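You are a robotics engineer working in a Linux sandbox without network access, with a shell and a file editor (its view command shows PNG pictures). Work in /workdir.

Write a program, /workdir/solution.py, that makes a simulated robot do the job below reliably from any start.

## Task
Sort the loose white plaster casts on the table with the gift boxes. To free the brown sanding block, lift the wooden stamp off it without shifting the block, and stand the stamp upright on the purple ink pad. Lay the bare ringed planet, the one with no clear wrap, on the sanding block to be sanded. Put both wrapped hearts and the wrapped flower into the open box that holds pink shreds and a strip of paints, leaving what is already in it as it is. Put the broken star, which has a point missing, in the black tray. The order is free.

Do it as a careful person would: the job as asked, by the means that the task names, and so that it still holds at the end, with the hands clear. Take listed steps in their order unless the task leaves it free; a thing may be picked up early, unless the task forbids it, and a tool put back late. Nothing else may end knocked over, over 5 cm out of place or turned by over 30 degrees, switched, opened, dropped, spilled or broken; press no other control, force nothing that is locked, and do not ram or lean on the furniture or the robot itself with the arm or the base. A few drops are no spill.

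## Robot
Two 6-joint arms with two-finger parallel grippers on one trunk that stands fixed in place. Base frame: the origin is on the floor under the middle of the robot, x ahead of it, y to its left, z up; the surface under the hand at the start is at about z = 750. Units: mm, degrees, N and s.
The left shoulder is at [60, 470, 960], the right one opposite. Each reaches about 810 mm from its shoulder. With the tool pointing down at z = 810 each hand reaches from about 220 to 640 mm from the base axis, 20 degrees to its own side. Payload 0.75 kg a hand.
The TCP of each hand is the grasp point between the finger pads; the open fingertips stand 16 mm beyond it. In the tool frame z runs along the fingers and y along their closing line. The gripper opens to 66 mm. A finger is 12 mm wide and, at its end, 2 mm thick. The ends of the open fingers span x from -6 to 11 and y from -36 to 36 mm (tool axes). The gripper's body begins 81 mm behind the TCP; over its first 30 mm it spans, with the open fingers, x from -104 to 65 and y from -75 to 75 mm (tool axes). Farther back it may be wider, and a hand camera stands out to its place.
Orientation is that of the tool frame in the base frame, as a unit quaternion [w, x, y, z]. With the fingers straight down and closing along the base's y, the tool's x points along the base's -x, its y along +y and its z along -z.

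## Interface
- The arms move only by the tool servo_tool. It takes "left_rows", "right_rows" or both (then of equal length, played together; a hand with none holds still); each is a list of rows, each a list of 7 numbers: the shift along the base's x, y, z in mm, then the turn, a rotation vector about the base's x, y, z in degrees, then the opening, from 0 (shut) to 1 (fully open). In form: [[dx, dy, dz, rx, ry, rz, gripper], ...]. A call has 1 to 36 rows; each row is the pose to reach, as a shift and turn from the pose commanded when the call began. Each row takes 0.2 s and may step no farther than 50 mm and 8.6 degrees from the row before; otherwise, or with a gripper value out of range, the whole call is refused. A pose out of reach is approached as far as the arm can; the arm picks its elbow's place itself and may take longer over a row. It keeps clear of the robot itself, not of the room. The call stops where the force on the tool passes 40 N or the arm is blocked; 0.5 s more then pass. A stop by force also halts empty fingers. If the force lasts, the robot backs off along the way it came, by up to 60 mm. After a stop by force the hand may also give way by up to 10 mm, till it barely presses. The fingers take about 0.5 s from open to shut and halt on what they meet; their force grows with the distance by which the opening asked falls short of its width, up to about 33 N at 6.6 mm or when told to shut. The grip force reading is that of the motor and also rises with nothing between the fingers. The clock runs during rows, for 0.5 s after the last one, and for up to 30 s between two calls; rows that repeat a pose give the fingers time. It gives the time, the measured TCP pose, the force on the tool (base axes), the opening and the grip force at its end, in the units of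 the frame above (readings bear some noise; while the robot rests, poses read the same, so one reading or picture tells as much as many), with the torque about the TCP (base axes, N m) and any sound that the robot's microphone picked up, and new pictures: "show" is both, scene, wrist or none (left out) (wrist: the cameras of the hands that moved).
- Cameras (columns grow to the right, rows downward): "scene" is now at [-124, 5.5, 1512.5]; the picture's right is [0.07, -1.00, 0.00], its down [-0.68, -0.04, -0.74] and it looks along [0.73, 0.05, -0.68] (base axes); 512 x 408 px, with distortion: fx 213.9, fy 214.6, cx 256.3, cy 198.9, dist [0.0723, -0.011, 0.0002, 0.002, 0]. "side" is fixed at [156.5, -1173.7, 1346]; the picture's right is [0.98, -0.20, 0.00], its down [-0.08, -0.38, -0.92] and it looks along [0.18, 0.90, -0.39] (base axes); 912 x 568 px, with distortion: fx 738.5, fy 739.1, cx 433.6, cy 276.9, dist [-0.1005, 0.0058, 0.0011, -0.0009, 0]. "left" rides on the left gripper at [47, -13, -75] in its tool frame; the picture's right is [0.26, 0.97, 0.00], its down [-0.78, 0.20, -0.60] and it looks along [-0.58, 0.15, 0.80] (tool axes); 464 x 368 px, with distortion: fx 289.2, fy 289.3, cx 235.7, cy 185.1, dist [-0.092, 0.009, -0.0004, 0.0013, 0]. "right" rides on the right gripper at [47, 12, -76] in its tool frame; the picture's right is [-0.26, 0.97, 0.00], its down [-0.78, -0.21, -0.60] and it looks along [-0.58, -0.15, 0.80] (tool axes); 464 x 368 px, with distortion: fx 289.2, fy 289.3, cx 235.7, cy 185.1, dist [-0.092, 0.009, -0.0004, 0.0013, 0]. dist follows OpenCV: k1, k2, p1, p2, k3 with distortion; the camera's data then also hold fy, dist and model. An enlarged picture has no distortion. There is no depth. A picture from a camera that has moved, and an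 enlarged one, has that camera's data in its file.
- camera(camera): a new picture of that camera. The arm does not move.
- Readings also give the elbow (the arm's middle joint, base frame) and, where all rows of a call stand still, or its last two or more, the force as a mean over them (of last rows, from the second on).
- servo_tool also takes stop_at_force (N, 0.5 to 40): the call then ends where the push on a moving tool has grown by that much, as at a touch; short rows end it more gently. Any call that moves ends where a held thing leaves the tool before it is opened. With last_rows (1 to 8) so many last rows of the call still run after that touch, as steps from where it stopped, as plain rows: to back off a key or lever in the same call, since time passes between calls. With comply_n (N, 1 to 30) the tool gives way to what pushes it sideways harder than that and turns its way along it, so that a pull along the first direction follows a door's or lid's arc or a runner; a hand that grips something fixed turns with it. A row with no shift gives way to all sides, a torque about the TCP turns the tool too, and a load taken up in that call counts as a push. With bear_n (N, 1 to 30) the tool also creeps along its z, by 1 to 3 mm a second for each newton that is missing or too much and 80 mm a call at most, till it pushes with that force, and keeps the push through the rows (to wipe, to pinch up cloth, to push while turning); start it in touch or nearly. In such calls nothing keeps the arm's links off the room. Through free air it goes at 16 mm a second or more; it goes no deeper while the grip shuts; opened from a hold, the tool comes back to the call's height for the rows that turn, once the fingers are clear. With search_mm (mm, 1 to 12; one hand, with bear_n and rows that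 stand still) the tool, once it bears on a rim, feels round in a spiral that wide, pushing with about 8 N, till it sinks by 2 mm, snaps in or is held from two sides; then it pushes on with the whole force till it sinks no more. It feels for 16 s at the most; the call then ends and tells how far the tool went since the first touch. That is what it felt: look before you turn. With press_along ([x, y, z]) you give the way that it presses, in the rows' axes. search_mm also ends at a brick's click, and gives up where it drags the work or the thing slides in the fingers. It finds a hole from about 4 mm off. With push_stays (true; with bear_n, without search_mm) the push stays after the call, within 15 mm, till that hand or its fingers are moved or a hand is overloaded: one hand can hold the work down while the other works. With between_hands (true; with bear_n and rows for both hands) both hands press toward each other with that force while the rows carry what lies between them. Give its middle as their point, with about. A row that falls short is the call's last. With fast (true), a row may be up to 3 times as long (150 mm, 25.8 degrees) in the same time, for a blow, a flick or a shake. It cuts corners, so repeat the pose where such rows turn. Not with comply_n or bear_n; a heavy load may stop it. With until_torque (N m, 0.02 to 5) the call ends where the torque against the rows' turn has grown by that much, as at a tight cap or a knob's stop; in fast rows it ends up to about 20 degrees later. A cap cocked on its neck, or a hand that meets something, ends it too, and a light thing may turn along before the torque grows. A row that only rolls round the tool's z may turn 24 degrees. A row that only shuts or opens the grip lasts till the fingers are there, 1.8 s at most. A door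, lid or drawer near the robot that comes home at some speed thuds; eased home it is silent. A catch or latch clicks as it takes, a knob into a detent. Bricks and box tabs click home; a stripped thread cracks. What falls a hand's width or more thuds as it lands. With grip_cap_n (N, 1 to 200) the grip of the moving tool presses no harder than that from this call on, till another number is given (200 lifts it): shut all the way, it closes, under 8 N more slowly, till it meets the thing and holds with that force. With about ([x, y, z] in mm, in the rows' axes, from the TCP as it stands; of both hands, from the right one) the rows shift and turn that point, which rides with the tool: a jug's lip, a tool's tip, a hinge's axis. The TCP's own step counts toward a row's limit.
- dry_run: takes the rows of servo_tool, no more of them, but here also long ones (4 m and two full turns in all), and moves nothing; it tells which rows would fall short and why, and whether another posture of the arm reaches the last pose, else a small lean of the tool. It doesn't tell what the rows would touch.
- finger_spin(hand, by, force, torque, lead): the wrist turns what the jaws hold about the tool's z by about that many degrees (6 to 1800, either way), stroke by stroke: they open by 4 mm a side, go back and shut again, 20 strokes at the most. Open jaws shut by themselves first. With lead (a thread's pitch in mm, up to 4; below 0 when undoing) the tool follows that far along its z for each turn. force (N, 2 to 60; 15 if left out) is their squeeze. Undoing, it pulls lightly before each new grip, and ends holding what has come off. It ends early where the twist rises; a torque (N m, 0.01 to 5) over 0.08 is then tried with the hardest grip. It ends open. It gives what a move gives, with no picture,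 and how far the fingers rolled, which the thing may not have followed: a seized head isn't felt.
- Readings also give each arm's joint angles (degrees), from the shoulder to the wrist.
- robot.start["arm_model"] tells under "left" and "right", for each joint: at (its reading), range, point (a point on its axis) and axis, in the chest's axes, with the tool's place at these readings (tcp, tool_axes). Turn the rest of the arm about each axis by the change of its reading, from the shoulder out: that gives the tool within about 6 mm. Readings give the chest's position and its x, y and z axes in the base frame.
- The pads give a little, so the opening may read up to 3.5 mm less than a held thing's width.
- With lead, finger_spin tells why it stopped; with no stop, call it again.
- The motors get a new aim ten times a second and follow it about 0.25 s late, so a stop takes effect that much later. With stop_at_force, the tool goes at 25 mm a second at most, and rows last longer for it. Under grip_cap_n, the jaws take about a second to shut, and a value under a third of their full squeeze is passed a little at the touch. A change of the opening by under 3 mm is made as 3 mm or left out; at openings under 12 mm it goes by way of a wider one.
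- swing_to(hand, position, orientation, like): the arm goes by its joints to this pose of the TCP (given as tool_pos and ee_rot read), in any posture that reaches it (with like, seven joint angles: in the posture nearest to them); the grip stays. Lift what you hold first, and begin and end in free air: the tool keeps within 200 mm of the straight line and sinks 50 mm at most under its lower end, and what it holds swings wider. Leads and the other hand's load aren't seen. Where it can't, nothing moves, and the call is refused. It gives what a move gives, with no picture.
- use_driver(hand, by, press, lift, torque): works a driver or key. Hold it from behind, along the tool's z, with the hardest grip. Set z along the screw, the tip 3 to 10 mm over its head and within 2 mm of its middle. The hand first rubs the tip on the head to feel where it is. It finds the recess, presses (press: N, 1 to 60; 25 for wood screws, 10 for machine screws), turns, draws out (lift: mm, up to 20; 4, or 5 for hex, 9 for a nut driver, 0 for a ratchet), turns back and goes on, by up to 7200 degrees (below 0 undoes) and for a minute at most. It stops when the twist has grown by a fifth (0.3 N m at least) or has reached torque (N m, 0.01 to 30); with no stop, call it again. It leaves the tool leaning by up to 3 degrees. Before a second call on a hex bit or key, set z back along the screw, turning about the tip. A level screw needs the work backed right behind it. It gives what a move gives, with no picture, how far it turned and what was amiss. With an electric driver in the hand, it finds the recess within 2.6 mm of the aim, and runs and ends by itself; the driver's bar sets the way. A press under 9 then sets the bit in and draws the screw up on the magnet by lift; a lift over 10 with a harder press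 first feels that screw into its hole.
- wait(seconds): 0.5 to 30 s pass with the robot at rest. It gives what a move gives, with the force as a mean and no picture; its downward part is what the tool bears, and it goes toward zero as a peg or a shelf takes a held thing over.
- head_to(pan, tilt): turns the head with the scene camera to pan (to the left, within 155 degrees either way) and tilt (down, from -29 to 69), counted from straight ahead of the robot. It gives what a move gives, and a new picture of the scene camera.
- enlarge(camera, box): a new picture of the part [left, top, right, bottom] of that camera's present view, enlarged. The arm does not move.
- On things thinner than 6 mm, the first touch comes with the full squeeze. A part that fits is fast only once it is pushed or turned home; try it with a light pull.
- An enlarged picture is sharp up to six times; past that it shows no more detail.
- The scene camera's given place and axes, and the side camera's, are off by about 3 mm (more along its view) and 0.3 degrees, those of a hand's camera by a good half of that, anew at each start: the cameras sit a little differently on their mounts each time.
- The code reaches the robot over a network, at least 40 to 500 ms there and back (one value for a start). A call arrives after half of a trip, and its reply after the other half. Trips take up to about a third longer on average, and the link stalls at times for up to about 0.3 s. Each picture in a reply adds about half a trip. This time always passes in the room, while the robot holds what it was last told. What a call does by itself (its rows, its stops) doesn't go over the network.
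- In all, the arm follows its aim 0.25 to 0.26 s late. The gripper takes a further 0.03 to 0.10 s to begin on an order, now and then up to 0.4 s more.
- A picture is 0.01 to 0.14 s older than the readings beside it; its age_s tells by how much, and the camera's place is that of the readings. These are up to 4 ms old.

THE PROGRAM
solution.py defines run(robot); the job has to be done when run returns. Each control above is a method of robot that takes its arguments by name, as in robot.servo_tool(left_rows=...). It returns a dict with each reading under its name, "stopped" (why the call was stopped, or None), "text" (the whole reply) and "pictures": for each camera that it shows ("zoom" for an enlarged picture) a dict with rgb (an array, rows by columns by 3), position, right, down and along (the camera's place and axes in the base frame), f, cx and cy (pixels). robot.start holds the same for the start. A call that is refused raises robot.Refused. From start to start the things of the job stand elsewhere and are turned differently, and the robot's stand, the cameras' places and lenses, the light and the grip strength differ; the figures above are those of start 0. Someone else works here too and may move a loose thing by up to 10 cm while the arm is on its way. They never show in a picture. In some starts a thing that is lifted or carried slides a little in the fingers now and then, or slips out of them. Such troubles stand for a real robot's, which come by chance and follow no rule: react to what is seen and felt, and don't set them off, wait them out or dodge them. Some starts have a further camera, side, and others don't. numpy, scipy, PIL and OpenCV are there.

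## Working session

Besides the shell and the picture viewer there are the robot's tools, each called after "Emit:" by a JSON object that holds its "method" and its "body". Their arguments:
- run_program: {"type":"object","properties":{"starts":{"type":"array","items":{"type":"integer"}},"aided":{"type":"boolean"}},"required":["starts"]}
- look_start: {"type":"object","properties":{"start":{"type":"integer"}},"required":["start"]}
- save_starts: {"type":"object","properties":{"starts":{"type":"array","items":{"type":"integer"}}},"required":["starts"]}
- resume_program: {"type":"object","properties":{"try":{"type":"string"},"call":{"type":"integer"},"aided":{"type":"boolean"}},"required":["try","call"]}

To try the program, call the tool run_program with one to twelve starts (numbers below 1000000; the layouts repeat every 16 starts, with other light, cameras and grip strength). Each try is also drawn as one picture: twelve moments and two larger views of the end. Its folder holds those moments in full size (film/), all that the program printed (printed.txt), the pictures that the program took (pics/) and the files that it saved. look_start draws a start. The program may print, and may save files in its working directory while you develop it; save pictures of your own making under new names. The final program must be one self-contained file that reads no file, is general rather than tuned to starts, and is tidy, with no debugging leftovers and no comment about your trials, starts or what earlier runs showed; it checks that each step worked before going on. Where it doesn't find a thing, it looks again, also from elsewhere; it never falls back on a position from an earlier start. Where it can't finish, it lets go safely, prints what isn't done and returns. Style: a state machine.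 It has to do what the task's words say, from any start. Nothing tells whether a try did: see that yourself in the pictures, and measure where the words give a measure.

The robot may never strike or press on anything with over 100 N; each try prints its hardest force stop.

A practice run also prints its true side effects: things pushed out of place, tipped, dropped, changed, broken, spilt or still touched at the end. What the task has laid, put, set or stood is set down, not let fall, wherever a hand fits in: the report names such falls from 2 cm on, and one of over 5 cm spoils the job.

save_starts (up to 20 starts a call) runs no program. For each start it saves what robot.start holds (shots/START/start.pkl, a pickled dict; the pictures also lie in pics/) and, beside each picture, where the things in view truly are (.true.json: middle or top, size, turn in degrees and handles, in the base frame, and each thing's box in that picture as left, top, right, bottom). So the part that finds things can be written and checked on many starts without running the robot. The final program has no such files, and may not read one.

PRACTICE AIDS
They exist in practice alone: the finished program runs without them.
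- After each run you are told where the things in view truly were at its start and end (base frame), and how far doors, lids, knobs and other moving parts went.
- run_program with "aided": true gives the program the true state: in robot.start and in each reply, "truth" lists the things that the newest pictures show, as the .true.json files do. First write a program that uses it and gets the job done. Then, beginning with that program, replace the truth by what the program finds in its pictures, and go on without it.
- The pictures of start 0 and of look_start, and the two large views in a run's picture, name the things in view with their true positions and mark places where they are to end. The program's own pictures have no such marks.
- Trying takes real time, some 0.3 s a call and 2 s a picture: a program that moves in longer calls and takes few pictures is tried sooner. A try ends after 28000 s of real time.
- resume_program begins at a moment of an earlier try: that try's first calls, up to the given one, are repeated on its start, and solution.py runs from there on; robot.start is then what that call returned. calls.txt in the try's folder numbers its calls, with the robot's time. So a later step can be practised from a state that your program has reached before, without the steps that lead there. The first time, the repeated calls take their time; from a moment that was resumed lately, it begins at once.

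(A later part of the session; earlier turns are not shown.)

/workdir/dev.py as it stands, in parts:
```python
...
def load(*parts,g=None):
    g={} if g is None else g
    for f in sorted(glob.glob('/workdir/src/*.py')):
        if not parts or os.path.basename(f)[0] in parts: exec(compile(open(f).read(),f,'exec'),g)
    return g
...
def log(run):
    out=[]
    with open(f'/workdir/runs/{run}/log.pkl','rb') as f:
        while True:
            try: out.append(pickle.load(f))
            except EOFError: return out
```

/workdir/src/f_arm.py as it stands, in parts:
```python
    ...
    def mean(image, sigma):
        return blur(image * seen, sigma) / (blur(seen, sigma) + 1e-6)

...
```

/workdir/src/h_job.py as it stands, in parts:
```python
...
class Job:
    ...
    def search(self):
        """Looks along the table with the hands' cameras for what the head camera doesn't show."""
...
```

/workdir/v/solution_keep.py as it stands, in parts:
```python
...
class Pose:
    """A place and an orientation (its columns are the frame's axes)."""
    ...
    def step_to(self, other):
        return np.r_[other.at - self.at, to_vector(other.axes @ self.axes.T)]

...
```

View /workdir/v/a.png

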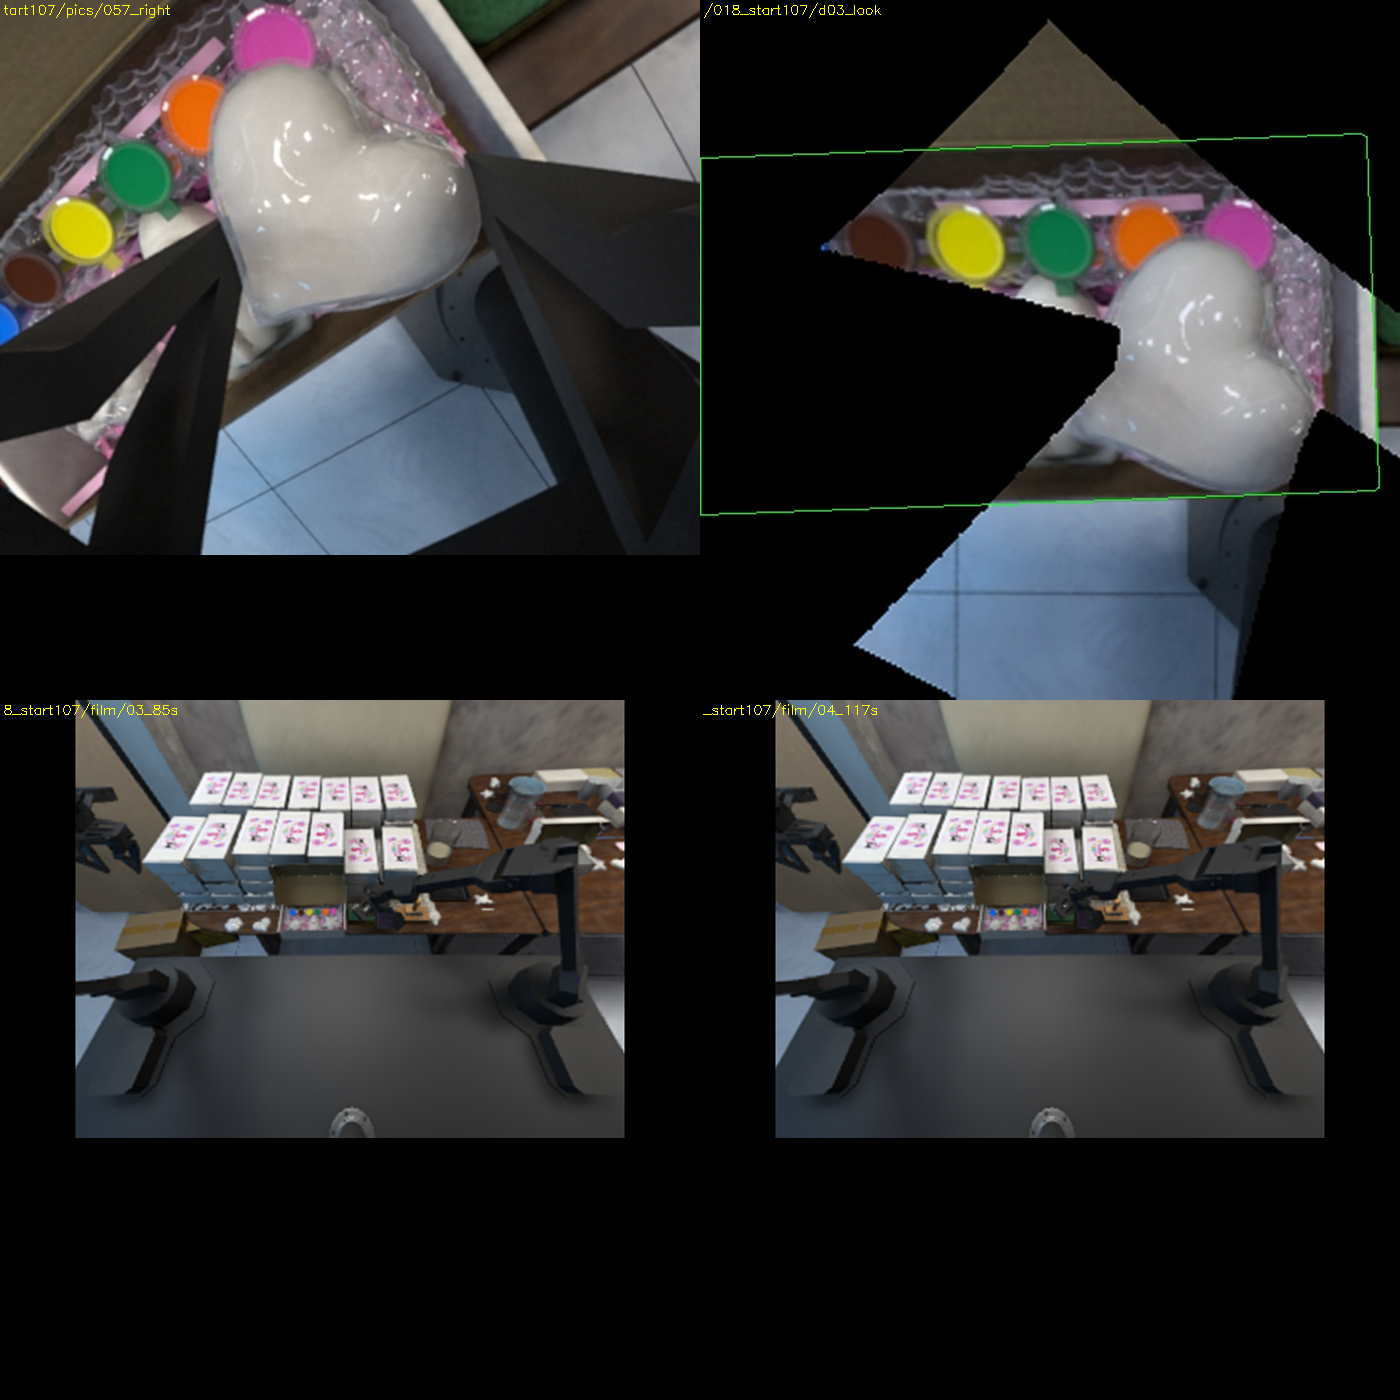

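```bash
cd /workdir && cat > t37.py <<'E'
from dev import *
import numpy as np
g=load()
rows=[]
for run in sorted(os.listdir('runs')):
    if run[:3]<'015' or not os.path.exists(f'runs/{run}/log.pkl'): continue
    for c,n,o,r in log(run):
        if n!='servo_tool': continue
        for s in ('left','right'):
            if s+'_rows' in o:
                q=np.array(r[s+'_joint angles']); q=np.delete(q,2); f=np.array(r[s+'_force'])
                rows.append((q[2],q[4],np.linalg.norm(f),np.hypot(f[0],f[1]),run,c,s))
                if r['stopped']: print(run,c,s,q,f,r['stopped'][:70])
A=np.array([r[:4] for r in rows])
for lo in range(10,130,5):
    m=(A[:,0]>=lo)&(A[:,0]<lo+5)
    if m.any(): print('q3',lo,m.sum(),np.percentile(A[m,2],[50,90,100]).round(0))
for lo in range(5,100,5):
    m=(A[:,1]>=lo)&(A[:,1]<lo+5)&(A[:,0]>55)
    if m.any(): print('q5',lo,m.sum(),np.percentile(A[m,2],[50,90,100]).round(0))
for r in sorted(rows,key=lambda r:-r[2])[:25]: print(np.round(r[:4],0),r[4:])
# sag at the stop
q=np.array([73.3,61.9,33.6,-25.1,86.5,-83.6]); sag,play=g['sag_and_play']('right',q)
print(g['forward']('right',q).step_to(g['forward']('right',q+sag)),sag,play)
E
python3 t37.py
```

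```text
017_start14 97 right [ 37.9  14.5 141.5 -23.   28.7 -45.6] [-1.8 -0.6  2.3] stopped in row 1 (right hand): the force on the tool passed its limit 
018_start103 235 left [  12.9   19.4  142.4  136.6   25.7 -161.1] [ 2.  -1.   2.5] stopped in row 11 (left hand): the held thing left the tool; the comma
018_start107 47 right [ 73.3  61.9  33.6 -25.1  86.5 -83.6] [ -7.7 -27.2  -1.9] stopped in row 4 (right hand): the force on the tool passed its limit 
q3 15 1 [4. 4. 4.]
q3 25 1 [18. 18. 18.]
q3 30 17 [26. 32. 35.]
q3 35 38 [10. 33. 34.]
q3 40 33 [12. 26. 34.]
q3 45 23 [12. 29. 36.]
q3 50 16 [13. 27. 29.]
q3 55 45 [13. 25. 29.]
q3 60 16 [11. 24. 28.]
q3 65 42 [ 9. 22. 26.]
q3 70 72 [10. 19. 22.]
q3 75 90 [10. 19. 21.]
q3 80 87 [10. 18. 22.]
q3 85 112 [ 9. 18. 23.]
q3 90 100 [10. 17. 19.]
q3 95 153 [10. 16. 18.]
q3 100 187 [ 9. 15. 17.]
q3 105 432 [12. 15. 18.]
q3 110 294 [10. 15. 23.]
q3 115 194 [10. 15. 21.]
q3 120 151 [10. 14. 30.]
q3 125 121 [11. 16. 27.]
q5 10 10 [12. 22. 30.]
q5 15 32 [13. 17. 27.]
q5 20 96 [12. 18. 23.]
q5 25 183 [11. 16. 32.]
q5 30 263 [11. 17. 30.]
q5 35 254 [11. 15. 24.]
q5 40 233 [10. 16. 28.]
q5 45 238 [10. 15. 29.]
q5 50 223 [10. 15. 21.]
q5 55 208 [10. 16. 22.]
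q5 60 152 [ 9. 17. 22.]
q5 65 74 [ 8. 16. 25.]
q5 70 83 [11. 16. 19.]
q5 75 24 [14. 20. 26.]
q5 80 11 [19. 26. 27.]
q5 85 7 [24. 25. 25.]
q5 90 288 [12. 14. 19.]
q5 95 73 [ 9. 13. 15.]
[46. 74. 36. 35.] ('018_start107', 96, 'right')
[33. 87. 35. 35.] ('018_start107', 45, 'right')
[37. 85. 34. 34.] ('016_start11', 45, 'right')
[41. 81. 34. 34.] ('018_start107', 84, 'right')
[39. 85. 34. 34.] ('018_start107', 44, 'right')
[47. 82. 33. 33.] ('018_start103', 44, 'right')
[39. 82. 33. 33.] ('018_start105', 44, 'right')
[41. 71. 33. 33.] ('018_start101', 61, 'right')
[40. 88. 33. 33.] ('018_start100', 44, 'right')
[33. 74. 33. 33.] ('018_start101', 44, 'right')
[38. 82. 33. 33.] ('017_start9', 44, 'right')
[41. 86. 32. 32.] ('017_start12', 44, 'right')
[147.  26.  32.  15.] ('016_start11', 217, 'left')
[ 32. 106.  32.  31.] ('015_start7', 39, 'left')
[34. 85. 32. 31.] ('017_start15', 42, 'left')
[33. 75. 31. 31.] ('018_start101', 45, 'right')
[32. 84. 31. 29.] ('016_start11', 52, 'right')
[149.  13.  30.  15.] ('018_start102', 168, 'left')
[124.  34.  30.  16.] ('016_start11', 137, 'right')
[58. 47. 29. 29.] ('016_start10', 57, 'right')
[46. 79. 29. 29.] ('018_start103', 56, 'right')
[50. 49. 29. 29.] ('016_start10', 43, 'right')
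[30. 90. 29. 29.] ('017_start15', 40, 'left')
[34. 86. 28. 28.] ('018_start107', 47, 'right')
[46. 74. 28. 28.] ('018_start107', 97, 'right')
[ 2.1  4.7 21.1  2.1 -0.8  0. ] [ 0.  -1.8 -0.5 -0.2  0.   0. ] [0.1 1.3 0.4 0.2 0.3 0.2]
```

```bash
cd /workdir && cat > t38.py <<'E'
from dev import *
import numpy as np
g=load(); Pose=g['Pose']; F=g['forward']; SP=g['sag_and_play']
from scipy.spatial.transform import Rotation as R
np.set_printoptions(precision=2,suppress=True,linewidth=200)
def J(r,s):
    w,x,y,z=r[s+'_ee_rot']; return g['inverse'](s,np.array(r[s+'_tool_pos'],float),R.from_quat([x,y,z,w]).as_matrix())
for run in sorted(os.listdir('runs')):
    if not os.path.exists(f'runs/{run}/log.pkl'): continue
    try: L=log(run); L[0][3]
    except Exception: continue
    for i,(c,n,o,r) in enumerate(L):
        if n=='servo_tool' and r['stopped']:
            s='left' if 'left_rows' in o else 'right'; q=J(r,s); sag,play=SP(s,q)
            print(run,c,s,r['stopped'][:90],'\n  sagxyz',F(s,q).step_to(F(s,q+sag)))
            for k in (0,1):
                cmd=F(s,q+k*sag); out=[]
                for c2,n2,o2,r2 in L[i+1:i+6]:
                    if n2=='servo_tool' and s+'_rows' in o2:
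                        if r2['stopped']: break
                        row=np.array(o2[s+'_rows'][-1]); cmd=Pose(cmd.at+row[:3],R.from_rotvec(np.radians(row[3:6])).as_matrix()@cmd.axes)
                        q2=J(r2,s); s2,p2=SP(s,q2)
                        print('   k',k,c2,len(o2[s+'_rows']),(g['inverse'](s,cmd.at,cmd.axes)-q2-s2)/p2)
E
python3 t38.py | head -90
```

```text
008_start0 60 left stopped in row 3 (left hand): the force on the tool passed its limit at 40 N (the readings 
  sagxyz [ 3.62  2.94  5.89  0.72 -0.92  0.12]
   k 0 62 2 [ 0.02  1.13  0.68  0.98 -0.14  0.81]
   k 0 63 15 [-3.12  0.07  2.05  1.16 -1.3  -6.43]
   k 0 64 15 [ -5.14  -0.07   2.45   5.84   1.04 -12.4 ]
   k 1 62 2 [0.02 0.03 0.1  0.16 0.02 0.81]
   k 1 63 15 [-1.52 -1.47  0.59  0.74  1.24 -1.  ]
   k 1 64 15 [ 2.01 -1.66  1.46  1.8  -1.49  1.41]
008_start0 99 left stopped in row 3 (left hand): the force on the tool passed its limit at 40 N (the readings 
  sagxyz [ 4.04 -0.05  4.97  0.03 -1.02 -0.06]
008_start1 100 left stopped in row 4 (left hand): the force on the tool passed its limit at 40 N (the readings 
  sagxyz [ 4.96 -1.78  7.39 -0.43 -1.24 -0.08]
009_start0 64 left stopped in row 7 (left hand): the held thing left the tool; the commanded pose is now the  
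  sagxyz [ 3.97 -0.53  5.26 -0.15 -1.1   0.02]
   k 0 65 2 [ 1.07  1.    0.86 -2.31 -0.05  3.67]
   k 0 66 9 [ 2.35 -0.91  0.41 -1.58  0.83  4.62]
   k 0 67 31 [ 2.63 -2.78  3.02  1.86 -3.99  2.31]
   k 1 65 2 [ 1.07  0.04 -0.1  -2.46 -0.08  3.67]
   k 1 66 9 [ 2.33 -1.59 -0.99 -1.76  0.58  4.63]
   k 1 67 31 [ 1.48 -0.49 -2.55  0.74  2.71  1.65]
009_start0 185 left stopped in row 1 (left hand): the force on the tool passed its limit at 44 N (the readings 
  sagxyz [ 4.31  0.82  5.23  0.22 -1.03 -0.03]
   k 0 186 2 [ 1.55  1.08  0.88 -0.33 -0.95  1.03]
   k 0 187 9 [ -0.06  -0.95   1.47 -16.15  -1.5   13.8 ]
   k 0 188 28 [-1.07 -1.27  1.47  1.87  1.57  0.08]
   k 1 186 2 [ 1.55  0.07  0.25 -0.14 -0.81  1.03]
   k 1 187 9 [ -0.06  -1.91   0.36 -16.83  -1.16  14.73]
   k 1 188 28 [ 2.34 -0.64 -1.85 -1.57  1.96  0.93]
009_start0 199 left stopped in row 1 (left hand): the force on the tool passed its limit at 44 N (the readings 
  sagxyz [ 4.25  0.81  5.11  0.22 -1.02 -0.03]
   k 0 200 24 [-2.99  0.51  1.06  7.79  0.01 -5.74]
   k 0 201 24 [ 0.31  1.62 -1.98 -2.52 -1.18  6.32]
   k 0 202 8 [ 0.1   1.98  0.09  1.41 -3.07  1.24]
   k 0 204 2 [ 0.06  1.59 -0.08 -0.99 -1.65  3.54]
   k 1 200 24 [-0.57 -0.6  -0.    8.4  -0.   -4.16]
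   k 1 201 24 [ 3.33  0.7  -1.63  3.41 -0.89  4.09]
   k 1 202 8 [ 3.1   1.05  0.65  7.9  -2.45 -1.67]
   k 1 204 2 [ 3.06  0.67  0.48  5.5  -1.03  0.63]
009_start2 54 right stopped in row 5 (right hand): the held thing left the tool; the commanded pose is now the 
  sagxyz [ 3.05  5.09 17.91  1.74 -1.06  0.03]
   k 0 55 2 [0.21 1.27 1.35 0.14 0.64 0.18]
   k 0 56 9 [ 2.16 -0.32  3.37 -0.83  1.07  1.47]
   k 0 57 23 [-6.8  -1.7   8.37  8.83 -7.37 -6.18]
   k 0 58 22 [-10.65  -3.25   9.71   3.84 -11.74  -7.31]
   k 1 55 2 [ 0.21 -0.03  0.14 -0.13  0.54  0.18]
   k 1 56 9 [ 2.15 -1.31  0.51 -0.85  2.01  1.07]
   k 1 57 23 [ 4.26 -1.31 -0.81 -4.11  4.44  5.15]
   k 1 58 22 [ 3.75 -0.52 -2.69 -1.08  7.12  3.45]
010_start4 34 right stopped in row 2 (right hand): the held thing left the tool; the commanded pose is now the 
  sagxyz [ 4.47  4.54 14.94  1.31 -1.29 -0.01]
   k 0 35 2 [ 0.13  1.25  1.24 -0.88 -0.45  0.76]
   k 0 36 2 [ 0.13  1.25  1.24 -0.88 -0.45  0.76]
   k 0 37 9 [-0.34 -0.17  2.74 -3.52  0.01  2.68]
   k 0 38 20 [-7.06 -1.02  4.05 -1.38 -3.14 -5.28]
   k 1 35 2 [ 0.13  0.    0.12 -0.85 -0.58  0.76]
   k 1 36 2 [ 0.13  0.    0.12 -0.85 -0.58  0.76]
   k 1 37 9 [-0.34 -1.22  0.45 -3.59  0.62  2.81]
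   k 1 38 20 [-0.78 -1.44 -2.55  0.85  0.91 -0.35]
010_start4 101 right stopped in row 12 (right hand): the held thing left the tool; the commanded pose is now th 
  sagxyz [ 4.84  1.01  8.6   0.29 -1.42 -0.05]
   k 0 102 2 [ 0.31  1.08  1.22 -1.92 -0.3   1.58]
   k 0 103 9 [-3.24 -0.45  0.31 -0.22  0.38 -0.6 ]
   k 0 104 28 [-6.7  -2.33  6.34  3.8  -5.48 -1.57]
   k 1 102 2 [ 0.31 -0.08  0.28 -1.55 -0.26  1.58]
   k 1 103 9 [-3.25 -1.31 -1.56  0.26  0.61 -0.53]
   k 1 104 28 [ 4.12 -0.16 -0.75 -3.24  2.12  4.9 ]
010_start4 206 left stopped in row 1 (left hand): the held thing left the tool; the commanded pose is now the  
  sagxyz [ 5.15 -2.65  7.95 -0.63 -1.22  0.01]
   k 0 207 2 [0.   1.13 0.85 0.06 0.03 0.  ]
   k 0 208 26 [-4.09  1.66 -0.78  4.74  0.9  -5.09]
   k 0 209 26 [-1.5   0.27  5.6   4.88 -6.75 -0.68]
   k 0 211 10 [-3.7   0.36  8.73  2.88 -9.89 -2.07]
   k 1 207 2 [ 0.  0. -0. -0. -0.  0.]
   k 1 208 26 [ 0.39  1.06 -3.09 -1.53  2.94  1.41]
   k 1 209 26 [ 3.32  1.36 -5.07 -1.54  5.46  2.55]
   k 1 211 10 [ 1.14  1.27 -0.96 -3.49  1.76  1.53]
010_start5 35 right stopped in row 1 (right hand): the held thing left the tool; the commanded pose is now the 
  sagxyz [ 3.19  4.99 11.9   1.4  -0.9   0.03]
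   k 0 36 2 [-0.24  1.2   1.71 -0.23 -0.79  0.78]
   k 0 37 2 [-1.65  1.33  1.88 -3.37 -0.88  3.25]
   k 0 38 9 [ 3.35 -0.26  1.9   0.94  1.42  0.69]
   k 0 39 22 [-4.78 -1.05  4.71  6.04 -2.85 -2.72]
   k 0 40 22 [-8.34 -2.69  6.24  2.25 -5.35 -5.  ]
   k 1 36 2 [-0.24 -0.01  0.66 -0.43 -0.85  0.78]
   k 1 37 2 [-1.65  0.12  0.83 -3.57 -0.94  3.25]
   k 1 38 9 [ 3.29 -1.21 -0.23  0.85  1.85  0.54]
   k 1 39 22 [ 5.57 -0.8  -1.42 -3.95  4.15  7.61]
   k 1 40 22 [ 6.04 -0.46 -2.55 -2.49  7.51  5.53]
010_start5 71 right stopped in row 4 (right hand): the held thing left the tool; the commanded pose is now the 
  sagxyz [ 3.58  0.17  3.16  0.04 -0.89  0.02]Exception ignored on flushing sys.stdout:
BrokenPipeError: [Errno 32] Broken pipe
```

```bash
cd /workdir && cat > t38.py <<'E'
from dev import *
import numpy as np
g=load(); Pose=g['Pose']; F=g['forward']; SP=g['sag_and_play']
from scipy.spatial.transform import Rotation as R
np.set_printoptions(precision=2,suppress=True,linewidth=200)
def J(r,s):
    w,x,y,z=r[s+'_ee_rot']; return g['inverse'](s,np.array(r[s+'_tool_pos'],float),R.from_quat([x,y,z,w]).as_matrix())
for run in sorted(os.listdir('runs')):
    if not os.path.exists(f'runs/{run}/log.pkl'): continue
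    try: L=log(run); L[0][3]
    except Exception: continue
    for i,(c,n,o,r) in enumerate(L):
        if n=='servo_tool' and r['stopped']:
            s='left' if 'left_rows' in o else 'right'; q=J(r,s); sag,play=SP(s,q)
            E=[]
            for k in np.arange(0,1.25,0.2):
                cmd=F(s,q+k*sag); out=[]
                for c2,n2,o2,r2 in L[i+1:i+25]:
                    if n2=='servo_tool' and s+'_rows' in o2:
                        if r2['stopped']: break
                        row=np.array(o2[s+'_rows'][-1]); cmd=Pose(cmd.at+row[:3],R.from_rotvec(np.radians(row[3:6])).as_matrix()@cmd.axes)
                        q2=J(r2,s); s2,p2=SP(s,q2)
                        if len(o2[s+'_rows'])>14 and q2[4]>30: out.append(np.maximum(np.abs(g['inverse'](s,cmd.at,cmd.axes)-q2-s2)-p2,0)[:3])
                E.append(np.sqrt(np.mean(np.square(out))) if out else np.nan)
            print(run,c,s,r['stopped'][28:60],'sagz %.0f'%F(s,q).step_to(F(s,q+sag))[2],np.array(E))
E
python3 t38.py 2>/dev/null
```

```text
008_start0 60 left : the force on the tool passed i sagz 6 [0.45 0.35 0.25 0.18 0.15 0.22 0.31]
008_start0 99 left : the force on the tool passed i sagz 5 [nan nan nan nan nan nan nan]
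008_start1 100 left : the force on the tool passed i sagz 7 [nan nan nan nan nan nan nan]
009_start0 64 left : the held thing left the tool;  sagz 5 [0.61 0.42 0.25 0.11 0.1  0.2  0.34]
009_start0 185 left : the force on the tool passed i sagz 5 [0.15 0.05 0.01 0.   0.07 0.22 0.38]
009_start0 199 left : the force on the tool passed i sagz 5 [0.26 0.2  0.15 0.13 0.17 0.26 0.37]
009_start2 54 right ): the held thing left the tool; sagz 18 [1.67 1.21 0.76 0.33 0.11 0.32 0.74]
010_start4 34 right ): the held thing left the tool; sagz 15 [0.94 0.68 0.45 0.27 0.24 0.41 0.64]
010_start4 101 right d): the held thing left the tool sagz 9 [1.33 0.97 0.64 0.35 0.15 0.31 0.56]
010_start4 206 left : the held thing left the tool;  sagz 8 [0.81 0.54 0.3  0.19 0.28 0.54 0.83]
010_start5 35 right ): the held thing left the tool; sagz 12 [0.99 0.65 0.35 0.2  0.29 0.55 0.86]
010_start5 71 right ): the held thing left the tool; sagz 3 [nan nan nan nan nan nan nan]
010_start5 86 right ): the held thing left the tool; sagz 3 [nan nan nan nan nan nan nan]
010_start5 101 right ): the held thing left the tool; sagz 3 [nan nan nan nan nan nan nan]
010_start5 116 right ): the held thing left the tool; sagz 3 [nan nan nan nan nan nan nan]
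010_start5 131 right ): the held thing left the tool; sagz 3 [0.02 0.   0.   0.   0.   0.   0.01]
010_start5 254 left : the held thing left the tool;  sagz 5 [0.62 0.44 0.29 0.18 0.15 0.17 0.28]
010_start7 36 right ): the held thing left the tool; sagz 15 [2.34 1.74 1.14 0.6  0.4  0.94 1.73]
010_start7 76 right ): the force on the tool passed  sagz 25 [1.85 1.54 1.24 0.93 0.63 0.4  0.38]
017_start14 97 right ): the force on the tool passed  sagz 4 [0.68 0.51 0.35 0.2  0.1  0.15 0.23]
018_start103 235 left ): the held thing left the tool; sagz 7 [0.43 0.32 0.24 0.21 0.27 0.38 0.5 ]
018_start107 47 right ): the force on the tool passed  sagz 21 [1.39 0.99 0.6  0.24 0.06 0.27 0.64]
```

```bash
cd /workdir && for r in runs/01[678]_*; do grep -E "^MOVE|set miss|eased miss" $r/debug.txt | python3 -c "
import sys,re
for l in sys.stdin:
    if l.startswith('MOVE'): m=' '.join(l.split(':')[0].split()[1:])+' '+l.split(':')[1].split()[0]+' '+re.search(r'slot \S+',l).group(0)
    else:
        v=[float(x) for x in re.search(r'\[(.*)\]',l).group(1).split()]
        if 'set' in l: s=v
        else: print('%5.1f %5.1f  xy %4.1f'%(s[2],v[2]-s[2],((v[0]-s[0])**2+(v[1]-s[1])**2)**.5),m,'$r'[5:])
"; done | sort -k2 -n -r | head -24; python3 endv.py 018_start100 018_start101 018_start102 018_start103 018_start104 018_start105 018_start106 018_start107; cat endv.py
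```

```text
 -1.4  13.3  xy  4.0 heart right slot -63.0 018_start107
  2.3  12.1  xy  5.8 heart right slot -63.0 018_start103
  2.1   4.8  xy  0.6 heart right slot -63.0 018_start107
  2.9   3.3  xy  0.6 flower left slot 63.0 018_start104
  0.6   3.3  xy  0.7 broken star right slot None 018_start101
 12.0   3.2  xy  0.6 heart left slot 0.0 018_start100
  9.3   3.1  xy  1.2 heart left slot 0.0 018_start104
  2.7   3.1  xy  0.5 planet right slot None 018_start105
  1.3   3.1  xy  0.6 planet right slot None 018_start107
  0.4   3.0  xy  0.2 heart right slot 63.0 018_start101
  5.7   2.9  xy  1.7 heart left slot 0.0 018_start107
  1.7   2.9  xy  1.1 broken star right slot None 018_start103
  1.3   2.9  xy  3.0 planet right slot None 018_start102
  0.8   2.8  xy  3.0 PRE heart left slot None 018_start105
  1.9   2.7  xy  1.0 heart right slot -63.0 018_start104
  2.2   2.6  xy  1.2 heart right slot -63.0 018_start100
 -0.6   2.5  xy  1.3 flower left slot 63.0 018_start100
 -0.5   2.5  xy  0.8 planet right slot None 017_start12
  0.8   2.5  xy  0.6 planet right slot None 018_start104
  0.3   2.5  xy  1.8 PRE flower left slot None 018_start103
  0.3   2.5  xy  0.2 heart left slot 63.0 017_start14
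 -0.4   2.4  xy  1.3 flower left slot 63.0 018_start103
 -0.4   2.4  xy  1.1 flower left slot 63.0 018_start107
  3.6   2.4  xy  1.0 broken star right slot None 018_start105
from dev import *
load(g=globals())
ims=[]
for run in sys.argv[1:]:
    fs=sorted(glob.glob(f'runs/{run}/survey*.pkl'))
    v=view_of(globals(),fs[-1])
    l=[l for l in open(f'runs/{run}/debug.txt') if l.startswith('scene:')][0].split()
    c=np.array([float(l[2]),float(l[3])])
    ch=Chart.of(v,c+[-60,-640],c+[230,140],TABLE_Z+30)
    im=cv2.resize(show(ch.rgb)[::-1,::-1],None,fx=1.0,fy=1.0,interpolation=cv2.INTER_CUBIC); cv2.putText(im,run,(2,12),0,0.5,(0,255,0)); ims.append(im)
if len(ims)%2: ims.append(ims[0]*0)
cv2.imwrite('v/end.png',np.vstack([np.hstack(ims[i:i+2]) for i in range(0,len(ims),2)]))
```

View /workdir/v/end.png

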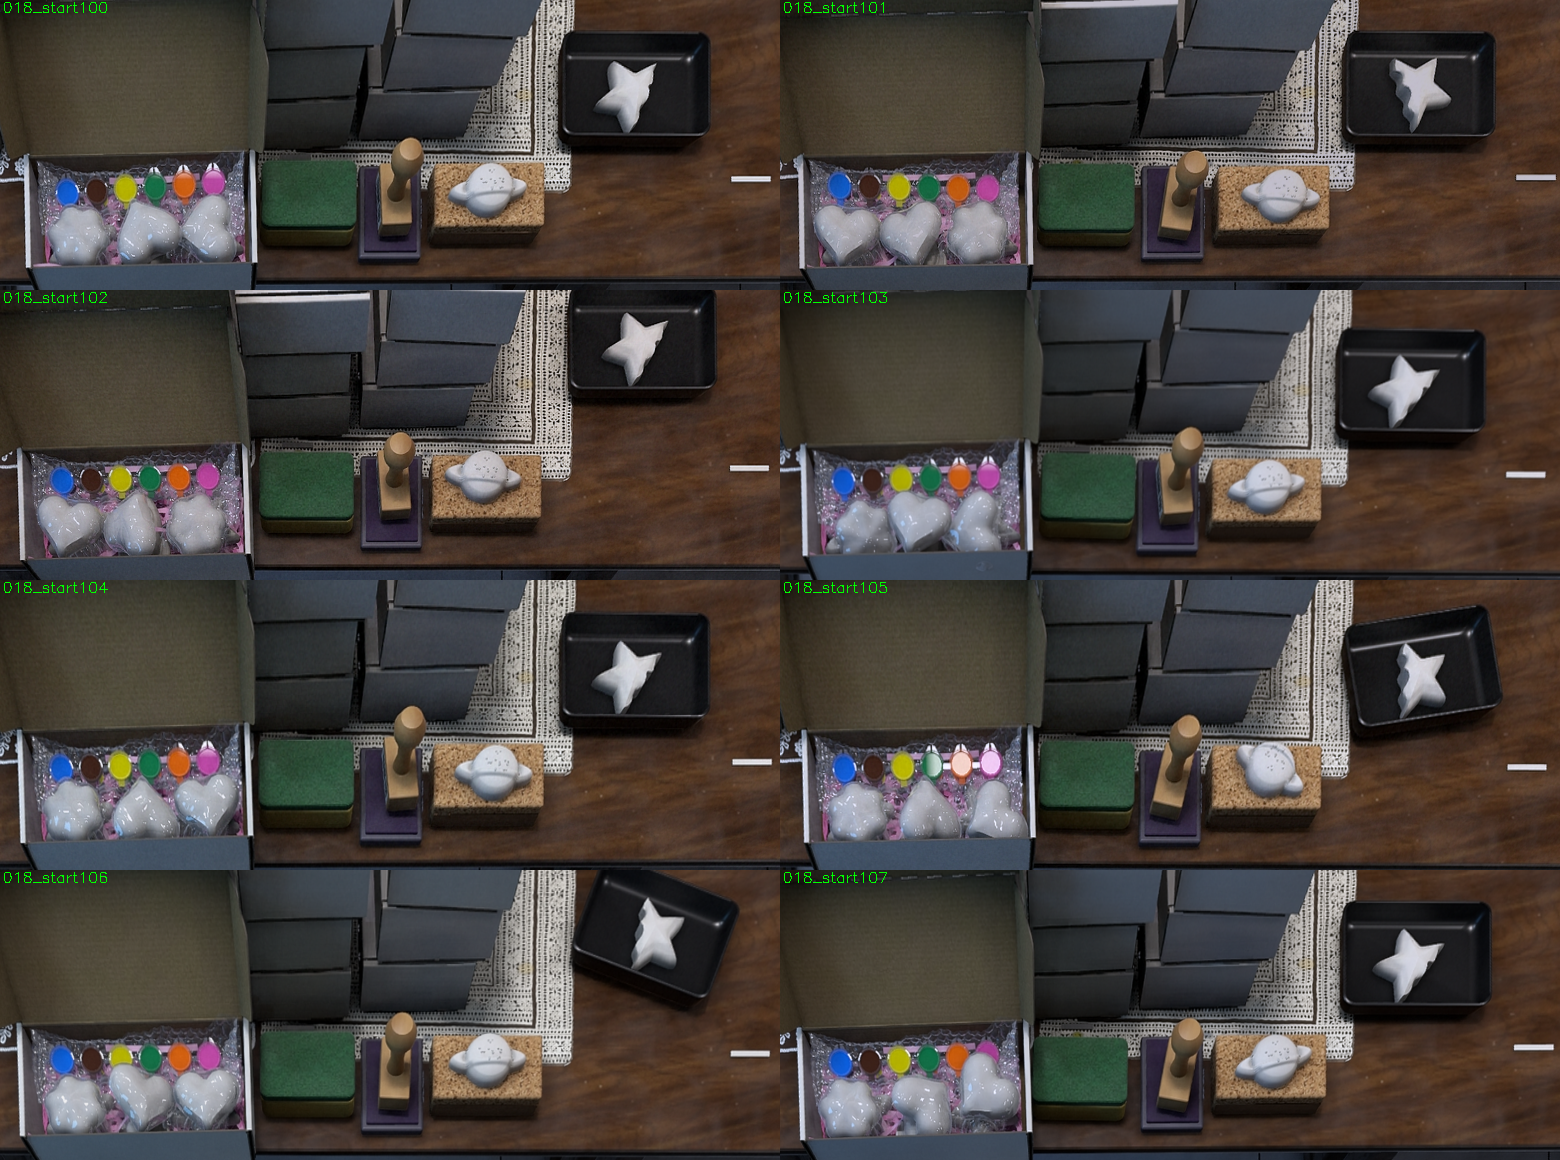

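```bash
cd /workdir && cat src/a_base.py && cat src/c_survey.py && grep -n "TROUBLE" runs/0{09,1}*/debug.txt | cut -c1-170 | grep -v "010_start5\|009_start0"
```

```text
"""Sorts plaster casts on a table with two soft, roughly calibrated arms.

The head camera maps the table and finds the things by their outlines. Each
hand learns where it truly is by matching its own pictures to that map. Every
grasp and carry is planned against a model of the hand and of what stands
around it. A state machine (class Job) runs the steps and checks each of them.

Units are mm and degrees, in the robot's base frame unless noted.
"""
import contextlib
import itertools
from dataclasses import dataclass, field, replace

import cv2
import numpy as np
from scipy.spatial.transform import Rotation

TABLE_Z = 750.0
UP = np.array([0.0, 0.0, 1.0])


# --------------------------------------------------------------------------
# Geometry
# --------------------------------------------------------------------------

def turn_about(axis, degrees):
    """Rotation matrices about the x (0), y (1) or z (2) axis."""
    angle = np.radians(degrees)
    i, j = (axis + 1) % 3, (axis + 2) % 3
    out = np.zeros(np.shape(angle) + (3, 3))
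    out[..., axis, axis] = 1.0
    out[..., i, i] = out[..., j, j] = np.cos(angle)
    out[..., j, i] = np.sin(angle)
    out[..., i, j] = -np.sin(angle)
    return out


def from_vector(degrees):
    return Rotation.from_rotvec(degrees, degrees=True).as_matrix()


def to_vector(matrix):
    return Rotation.from_matrix(matrix).as_rotvec(degrees=True)


def wrap(degrees, period=360.0):
    return (degrees + period / 2) % period - period / 2


def unit(vectors):
    return vectors / (np.linalg.norm(vectors, axis=-1, keepdims=True) + 1e-9)


@dataclass(frozen=True)
class Pose:
    """A place and an orientation (its columns are the frame's axes)."""
    at: np.ndarray
    axes: np.ndarray

    @staticmethod
    def level(x, y, z, yaw):
        return Pose(np.array([x, y, z], float), turn_about(2, yaw))

    @property
    def yaw(self):
        return float(np.degrees(np.arctan2(self.axes[1, 0], self.axes[0, 0])))

    def __matmul__(self, other):
        return Pose(self.at + self.axes @ other.at, self.axes @ other.axes)

    def inverse(self):
        return Pose(-self.axes.T @ self.at, self.axes.T)

    def to_base(self, points):
        return np.asarray(points, float) @ self.axes.T + self.at

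    def to_local(self, points):
        return (np.asarray(points, float) - self.at) @ self.axes

    def shifted(self, shift):
        return Pose(self.at + shift, self.axes)

    def nudged(self, step):
        """Shifted by step[:3] and turned by the rotation vector step[3:]."""
        return Pose(self.at + step[:3], from_vector(step[3:]) @ self.axes)

    def step_to(self, other):
        return np.r_[other.at - self.at, to_vector(other.axes @ self.axes.T)]

    def line_to(self, other, mm=10.0, degrees=4.0):
        """Evenly spaced poses up to the other one, without this one."""
        step = self.step_to(other)
        count = int(np.ceil(max(np.linalg.norm(step[:3]) / mm, np.linalg.norm(step[3:]) / degrees, 1)))
        return [self.nudged(step * k / count) for k in range(1, count + 1)]


@dataclass(frozen=True)
class View:
    """A picture with its camera; the pose's axes are right, down and along."""
    rgb: np.ndarray
    pose: Pose
    focal: np.ndarray
    centre: np.ndarray
    dist: np.ndarray

    @staticmethod
    def of(picture):
        axes = np.stack([picture["right"], picture["down"], picture["along"]], axis=1)
        return View(picture["rgb"],
                    Pose(np.array(picture["position"], float), Rotation.from_matrix(axes).as_matrix()),
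                    np.array([picture["f"], picture.get("fy", picture["f"])]),
                    np.array([picture["cx"], picture["cy"]]),
                    np.array(picture.get("dist", np.zeros(5)), float))

    def project(self, points):
        """Pixels of points; those far outside the field of view get -9999."""
        local = self.pose.to_local(points)
        depth = np.maximum(local[..., 2], 1e-3)
        x, y = local[..., 0] / depth, local[..., 1] / depth
        r2 = x * x + y * y
        k1, k2, p1, p2 = self.dist[:4]
        scale = 1 + k1 * r2 + k2 * r2 * r2
        bent = np.stack([x * scale + 2 * p1 * x * y + p2 * (r2 + 2 * x * x),
                         y * scale + p1 * (r2 + 2 * y * y) + 2 * p2 * x * y], axis=-1)
        return np.where(r2[..., None] < 2.5, bent * self.focal + self.centre, -9999.0)

    def shows(self, pixels, border=2):
        height, width = self.rgb.shape[:2]
        return ((pixels >= border) & (pixels < [width - border, height - border])).all(axis=-1)

    def on_plane(self, pixels, z):
        """Where the rays through the pixels meet the level plane at height z."""
        matrix = np.array([[self.focal[0], 0, self.centre[0]], [0, self.focal[1], self.centre[1]], [0, 0, 1]])
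        flat = cv2.undistortPoints(np.asarray(pixels, float).reshape(-1, 1, 2), matrix, self.dist)[:, 0]
        rays = np.c_[flat, np.ones(len(flat))] @ self.pose.axes.T
        points = self.pose.at + rays * ((z - self.pose.at[2]) / rays[:, 2:])
        return points.reshape(np.shape(pixels)[:-1] + (3,))


def sample(image, pixels):
    """The image's values at an array of pixels, interpolated."""
    flat = np.asarray(pixels, np.float32).reshape(-1, 2)
    grid = np.pad(flat, ((0, -len(flat) % 512), (0, 0))).reshape(-1, 512, 2)
    values = cv2.remap(image, grid, None, cv2.INTER_LINEAR, borderMode=cv2.BORDER_REPLICATE)
    return values.reshape((-1,) + image.shape[2:])[:len(flat)].reshape(np.shape(pixels)[:-1] + image.shape[2:])


def blur(image, sigma):
    return cv2.GaussianBlur(image, (0, 0), sigma)


def disc(radius):
    return cv2.getStructuringElement(cv2.MORPH_ELLIPSE, (2 * radius + 1, 2 * radius + 1))


class Trouble(Exception):
    """A step didn't go as planned; the job looks again and tries anew."""


# --------------------------------------------------------------------------
# The head camera's survey of the table
# --------------------------------------------------------------------------

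HEAD_TILT = 55.0
SURVEY_FOCAL = 1100.0
WOOD = np.array([78.0, 55.0, 42.0])
WORK_AREA = (np.array([200.0, -700.0]), np.array([700.0, 700.0]))


def stitch(tiles, low, high):
    """One picture, without distortion, of a part of the table, from enlarged tiles."""
    frame = View(None, tiles[0].pose, np.full(2, SURVEY_FOCAL), np.zeros(2), np.zeros(5))
    corners = frame.project(list(itertools.product(*zip([*low, TABLE_Z], [*high, TABLE_Z + 120]))))
    centre = -np.floor(corners.min(axis=0))
    width, height = (corners.max(axis=0) + centre).astype(int)
    total, weight = np.zeros((height, width, 3), np.float32), np.zeros((height, width, 1), np.float32)
    for tile in tiles:
        scale = SURVEY_FOCAL / tile.focal
        matrix = np.c_[np.diag(scale), centre - scale * tile.centre]
        inner = np.pad(np.ones(np.subtract(tile.rgb.shape[:2], 4), np.uint8), 2)
        share = cv2.warpAffine(cv2.distanceTransform(inner, cv2.DIST_L1, 3), matrix, (width, height))[..., None] ** 2
        total += share * cv2.warpAffine(tile.rgb, matrix, (width, height), flags=cv2.INTER_CUBIC)
        weight += share
    picture = np.where(weight > 0, total / np.maximum(weight, 1e-9), np.nan)
    return replace(frame, rgb=balanced(picture), centre=centre)


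def balanced(rgb):
    """The picture with its colours scaled so that the table's wood has its usual colour."""
    red, green, blue = np.moveaxis(np.log(rgb + 2), -1, 0)
    wood = (np.abs(red - green - 0.38) < 0.14) & (np.abs(green - blue - 0.25) < 0.25) & (red > 3.6)
    return np.float32(rgb * (WOOD - 2) / np.median(rgb[wood], axis=0) if wood.any() else rgb)


def survey(robot, low, high):
    """A sharp view of the table between two corners; what it doesn't cover is NaN."""
    head = View.of(robot.camera(camera="scene")["pictures"]["scene"])
    size = np.array(head.rgb.shape[1::-1])
    half = size / 2 * head.focal / SURVEY_FOCAL
    xs, ys = np.meshgrid(np.linspace(low[0], high[0], 5), np.linspace(low[1], high[1], 9))
    pixels = np.clip(head.project(np.stack([xs, ys, np.full(xs.shape, TABLE_Z)], axis=-1)), 0, size).reshape(-1, 2)
    first, last = pixels.min(axis=0), pixels.max(axis=0)
    counts = np.ceil((last - first) / (1.9 * half)).astype(int)
    tiles = []
    for index in itertools.product(*map(range, counts)):
        middle = np.clip((first + last) / 2 + (index - (counts - 1) / 2) * 1.9 * half, half, size - half)
        box = np.round(np.r_[middle - half, middle + half]).astype(int).tolist()
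        tiles.append(View.of(robot.enlarge(camera="scene", box=box)["pictures"]["zoom"]))
    return stitch(tiles, low, high)


@dataclass(frozen=True)
class Chart:
    """A view redrawn on a level plane, one pixel a millimetre; rows run along x."""
    rgb: np.ndarray
    seen: np.ndarray
    corner: np.ndarray
    eye: np.ndarray

    @staticmethod
    def of(view, low, high, z):
        corner = np.array([*np.floor(low), z], float)
        rows, columns = np.mgrid[:int(high[0] - low[0]), :int(high[1] - low[1])]
        pixels = view.project(corner + np.stack([rows, columns, 0 * rows], axis=-1))
        rgb = sample(view.rgb.astype(np.float32), pixels)
        seen = view.shows(pixels) & np.isfinite(rgb).all(axis=-1)
        return Chart(np.where(seen[..., None], rgb, np.float32(0)), seen, corner, view.pose.at)

    def pixels(self, points):
        """Column and row at which points of any height appear."""
        rays = np.asarray(points, float) - self.eye
        flat = self.eye + rays * ((self.corner[2] - self.eye[2]) / rays[..., 2:])
        return (flat - self.corner)[..., 1::-1]

    def points(self, pixels, z):
        """The points at height z that appear at these columns and rows."""
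        pixels = np.asarray(pixels, float)
        rays = self.corner + np.stack([pixels[..., 1], pixels[..., 0], 0 * pixels[..., 0]], axis=-1) - self.eye
        return self.eye + rays * ((z - self.eye[2]) / rays[..., 2:])
runs/009_start2/debug.txt:21:TROUBLE the right arm was stopped: stopped in row 5 (right hand): the held thing left the tool; the commanded pose is now the measured one ca
runs/009_start2/debug.txt:36:TROUBLE the stamp isn't where it was call 85 
runs/009_start2/debug.txt:61:TROUBLE the flower isn't where it was call 129 
runs/009_start2/debug.txt:69:TROUBLE the fingers missed the flower call 142 
runs/009_start2/debug.txt:77:TROUBLE the fingers missed the flower call 156 
runs/009_start2/debug.txt:85:TROUBLE the fingers missed the flower call 170 
runs/009_start2/debug.txt:93:TROUBLE the fingers missed the flower call 184 
runs/009_start2/debug.txt:101:TROUBLE the fingers missed the flower call 198 
runs/009_start2/debug.txt:109:TROUBLE the fingers missed the flower call 212 
runs/009_start2/debug.txt:117:TROUBLE the fingers missed the flower call 226 
runs/009_start2/debug.txt:125:TROUBLE the fingers missed the flower call 240 
runs/009_start2/debug.txt:133:TROUBLE the fingers missed the flower call 254 
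runs/009_start2/debug.txt:141:TROUBLE the fingers missed the flower call 268 
runs/009_start2/debug.txt:149:TROUBLE the fingers missed the flower call 282 
runs/009_start3/debug.txt:26:TROUBLE the heart isn't where it was call 67 
runs/009_start3/debug.txt:34:TROUBLE the fingers missed the heart call 80 
runs/009_start3/debug.txt:42:TROUBLE the fingers missed the heart call 94 
runs/009_start3/debug.txt:50:TROUBLE the fingers missed the heart call 108 
runs/009_start3/debug.txt:58:TROUBLE the fingers missed the heart call 122 
runs/009_start3/debug.txt:66:TROUBLE the fingers missed the heart call 136 
runs/009_start3/debug.txt:74:TROUBLE the fingers missed the heart call 150 
runs/009_start3/debug.txt:82:TROUBLE the fingers missed the heart call 164 
runs/009_start3/debug.txt:90:TROUBLE the fingers missed the heart call 178 
runs/009_start3/debug.txt:98:TROUBLE the fingers missed the heart call 192 
runs/009_start3/debug.txt:106:TROUBLE the fingers missed the heart call 206 
runs/009_start3/debug.txt:114:TROUBLE the fingers missed the heart call 220 
runs/009_start3/debug.txt:122:TROUBLE the fingers missed the heart call 234 
runs/009_start3/debug.txt:130:TROUBLE the fingers missed the heart call 248 
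runs/010_start4/debug.txt:10:TROUBLE the fingers missed the heart call 35 
runs/010_start4/debug.txt:46:TROUBLE the right arm was stopped: stopped in row 12 (right hand): the held thing left the tool; the commanded pose is now the measured one c
runs/010_start4/debug.txt:63:TROUBLE the sanding block isn't where it was call 132 
runs/010_start4/debug.txt:87:TROUBLE the open box isn't where it was call 170 
runs/010_start6/debug.txt:17:TROUBLE the heart isn't where it was call 49 
runs/010_start6/debug.txt:19:TROUBLE row 1 steps farther than a row can; nothing moved call 50 Traceback (most recent call last):
runs/010_start6/debug.txt:42:TROUBLE row 1 steps farther than a row can; nothing moved call 50 Traceback (most recent call last):
runs/010_start6/debug.txt:65:TROUBLE row 1 steps farther than a row can; nothing moved call 50 Traceback (most recent call last):
runs/010_start6/debug.txt:88:TROUBLE row 1 steps farther than a row can; nothing moved call 50 Traceback (most recent call last):
runs/010_start6/debug.txt:111:TROUBLE row 1 steps farther than a row can; nothing moved call 50 Traceback (most recent call last):
runs/010_start6/debug.txt:134:TROUBLE row 1 steps farther than a row can; nothing moved call 50 Traceback (most recent call last):
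runs/010_start6/debug.txt:157:TROUBLE row 1 steps farther than a row can; nothing moved call 50 Traceback (most recent call last):
runs/010_start6/debug.txt:180:TROUBLE row 1 steps farther than a row can; nothing moved call 50 Traceback (most recent call last):
runs/010_start6/debug.txt:203:TROUBLE row 1 steps farther than a row can; nothing moved call 50 Traceback (most recent call last):
runs/010_start6/debug.txt:226:TROUBLE row 1 steps farther than a row can; nothing moved call 50 Traceback (most recent call last):
runs/010_start6/debug.txt:249:TROUBLE row 1 steps farther than a row can; nothing moved call 50 Traceback (most recent call last):
runs/010_start6/debug.txt:272:TROUBLE row 1 steps farther than a row can; nothing moved call 50 Traceback (most recent call last):
runs/010_start6/debug.txt:295:TROUBLE row 1 steps farther than a row can; nothing moved call 50 Traceback (most recent call last):
runs/010_start6/debug.txt:318:TROUBLE row 1 steps farther than a row can; nothing moved call 50 Traceback (most recent call last):
runs/010_start6/debug.txt:341:TROUBLE row 1 steps farther than a row can; nothing moved call 50 Traceback (most recent call last):
runs/010_start6/debug.txt:364:TROUBLE row 1 steps farther than a row can; nothing moved call 50 Traceback (most recent call last):
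runs/010_start6/debug.txt:387:TROUBLE row 1 steps farther than a row can; nothing moved call 50 Traceback (most recent call last):
runs/010_start7/debug.txt:11:TROUBLE the right arm was stopped: stopped in row 5 (right hand): the held thing left the tool; the commanded pose is now the measured one ca
runs/010_start7/debug.txt:22:TROUBLE the open box isn't where it was call 54 
runs/010_start7/debug.txt:37:TROUBLE the right arm was stopped: stopped in row 4 (right hand): the force on the tool passed its limit at 40 N (the readings are from after
runs/010_start7/debug.txt:40:TROUBLE row 1 steps farther than a row can; nothing moved call 76 Traceback (most recent call last):
runs/010_start7/debug.txt:60:TROUBLE row 1 steps farther than a row can; nothing moved call 78 Traceback (most recent call last):
runs/010_start7/debug.txt:80:TROUBLE row 1 steps farther than a row can; nothing moved call 78 Traceback (most recent call last):
runs/010_start7/debug.txt:103:TROUBLE row 1 steps farther than a row can; nothing moved call 78 Traceback (most recent call last):
runs/010_start7/debug.txt:126:TROUBLE row 1 steps farther than a row can; nothing moved call 78 Traceback (most recent call last):
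runs/010_start7/debug.txt:149:TROUBLE row 1 steps farther than a row can; nothing moved call 78 Traceback (most recent call last):
runs/010_start7/debug.txt:172:TROUBLE row 1 steps farther than a row can; nothing moved call 78 Traceback (most recent call last):
runs/010_start7/debug.txt:195:TROUBLE row 1 steps farther than a row can; nothing moved call 78 Traceback (most recent call last):
runs/010_start7/debug.txt:218:TROUBLE row 1 steps farther than a row can; nothing moved call 78 Traceback (most recent call last):
runs/010_start7/debug.txt:241:TROUBLE row 1 steps farther than a row can; nothing moved call 78 Traceback (most recent call last):
runs/010_start7/debug.txt:264:TROUBLE row 1 steps farther than a row can; nothing moved call 78 Traceback (most recent call last):
runs/010_start7/debug.txt:287:TROUBLE row 1 steps farther than a row can; nothing moved call 78 Traceback (most recent call last):
runs/010_start7/debug.txt:310:TROUBLE row 1 steps farther than a row can; nothing moved call 78 Traceback (most recent call last):
runs/010_start7/debug.txt:333:TROUBLE row 1 steps farther than a row can; nothing moved call 78 Traceback (most recent call last):
runs/010_start7/debug.txt:356:TROUBLE row 1 steps farther than a row can; nothing moved call 78 Traceback (most recent call last):
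runs/016_start11/debug.txt:51:TROUBLE the fingers didn't get down round the planet call 125 
runs/016_start11/debug.txt:59:TROUBLE the fingers didn't get down round the planet call 138 
runs/016_start11/debug.txt:67:TROUBLE the fingers didn't get down round the planet call 151 
runs/016_start8/debug.txt:15:TROUBLE the heart isn't where it was call 39 
runs/016_start8/debug.txt:43:TROUBLE the broken star isn't where it was call 99 
runs/016_start9/debug.txt:1:TROUBLE the open box isn't in sight call 14 
runs/016_start9/debug.txt:3:TROUBLE the open box isn't in sight call 28 
runs/016_start9/debug.txt:5:TROUBLE the open box isn't in sight call 42 
runs/016_start9/debug.txt:7:TROUBLE the open box isn't in sight call 56 
runs/016_start9/debug.txt:9:TROUBLE the open box isn't in sight call 70 
runs/016_start9/debug.txt:11:TROUBLE the open box isn't in sight call 84 
runs/016_start9/debug.txt:13:TROUBLE the open box isn't in sight call 98 
runs/016_start9/debug.txt:15:TROUBLE the open box isn't in sight call 112 
runs/016_start9/debug.txt:17:TROUBLE the open box isn't in sight call 126 
runs/016_start9/debug.txt:19:TROUBLE the open box isn't in sight call 140 
runs/016_start9/debug.txt:21:TROUBLE the open box isn't in sight call 154 
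runs/016_start9/debug.txt:23:TROUBLE the open box isn't in sight call 168 
runs/016_start9/debug.txt:25:TROUBLE the open box isn't in sight call 182 
runs/016_start9/debug.txt:27:TROUBLE the open box isn't in sight call 196 
runs/016_start9/debug.txt:29:TROUBLE the open box isn't in sight call 210 
runs/016_start9/debug.txt:31:TROUBLE the open box isn't in sight call 224 
runs/016_start9/debug.txt:33:TROUBLE the open box isn't in sight call 238 
runs/016_start9/debug.txt:35:TROUBLE the open box isn't in sight call 252 
runs/017_start12/debug.txt:75:TROUBLE the fingers missed the flower call 173 
runs/017_start15/debug.txt:86:TROUBLE the heart isn't where it was call 200 
runs/018_start102/debug.txt:86:TROUBLE the heart isn't where it was call 193 
runs/018_start103/debug.txt:103:TROUBLE the left arm was stopped: stopped in row 11 (left hand): the held thing left the tool; the commanded pose is now the measured one 
runs/018_start105/debug.txt:40:TROUBLE the broken star isn't where it was call 94 
runs/018_start106/debug.txt:42:TROUBLE the fingers didn't get down round the broken star call 102 
runs/018_start107/debug.txt:21:TROUBLE the right arm was stopped: stopped in row 4 (right hand): the force on the tool passed its limit at 40 N (the readings are from aft
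```

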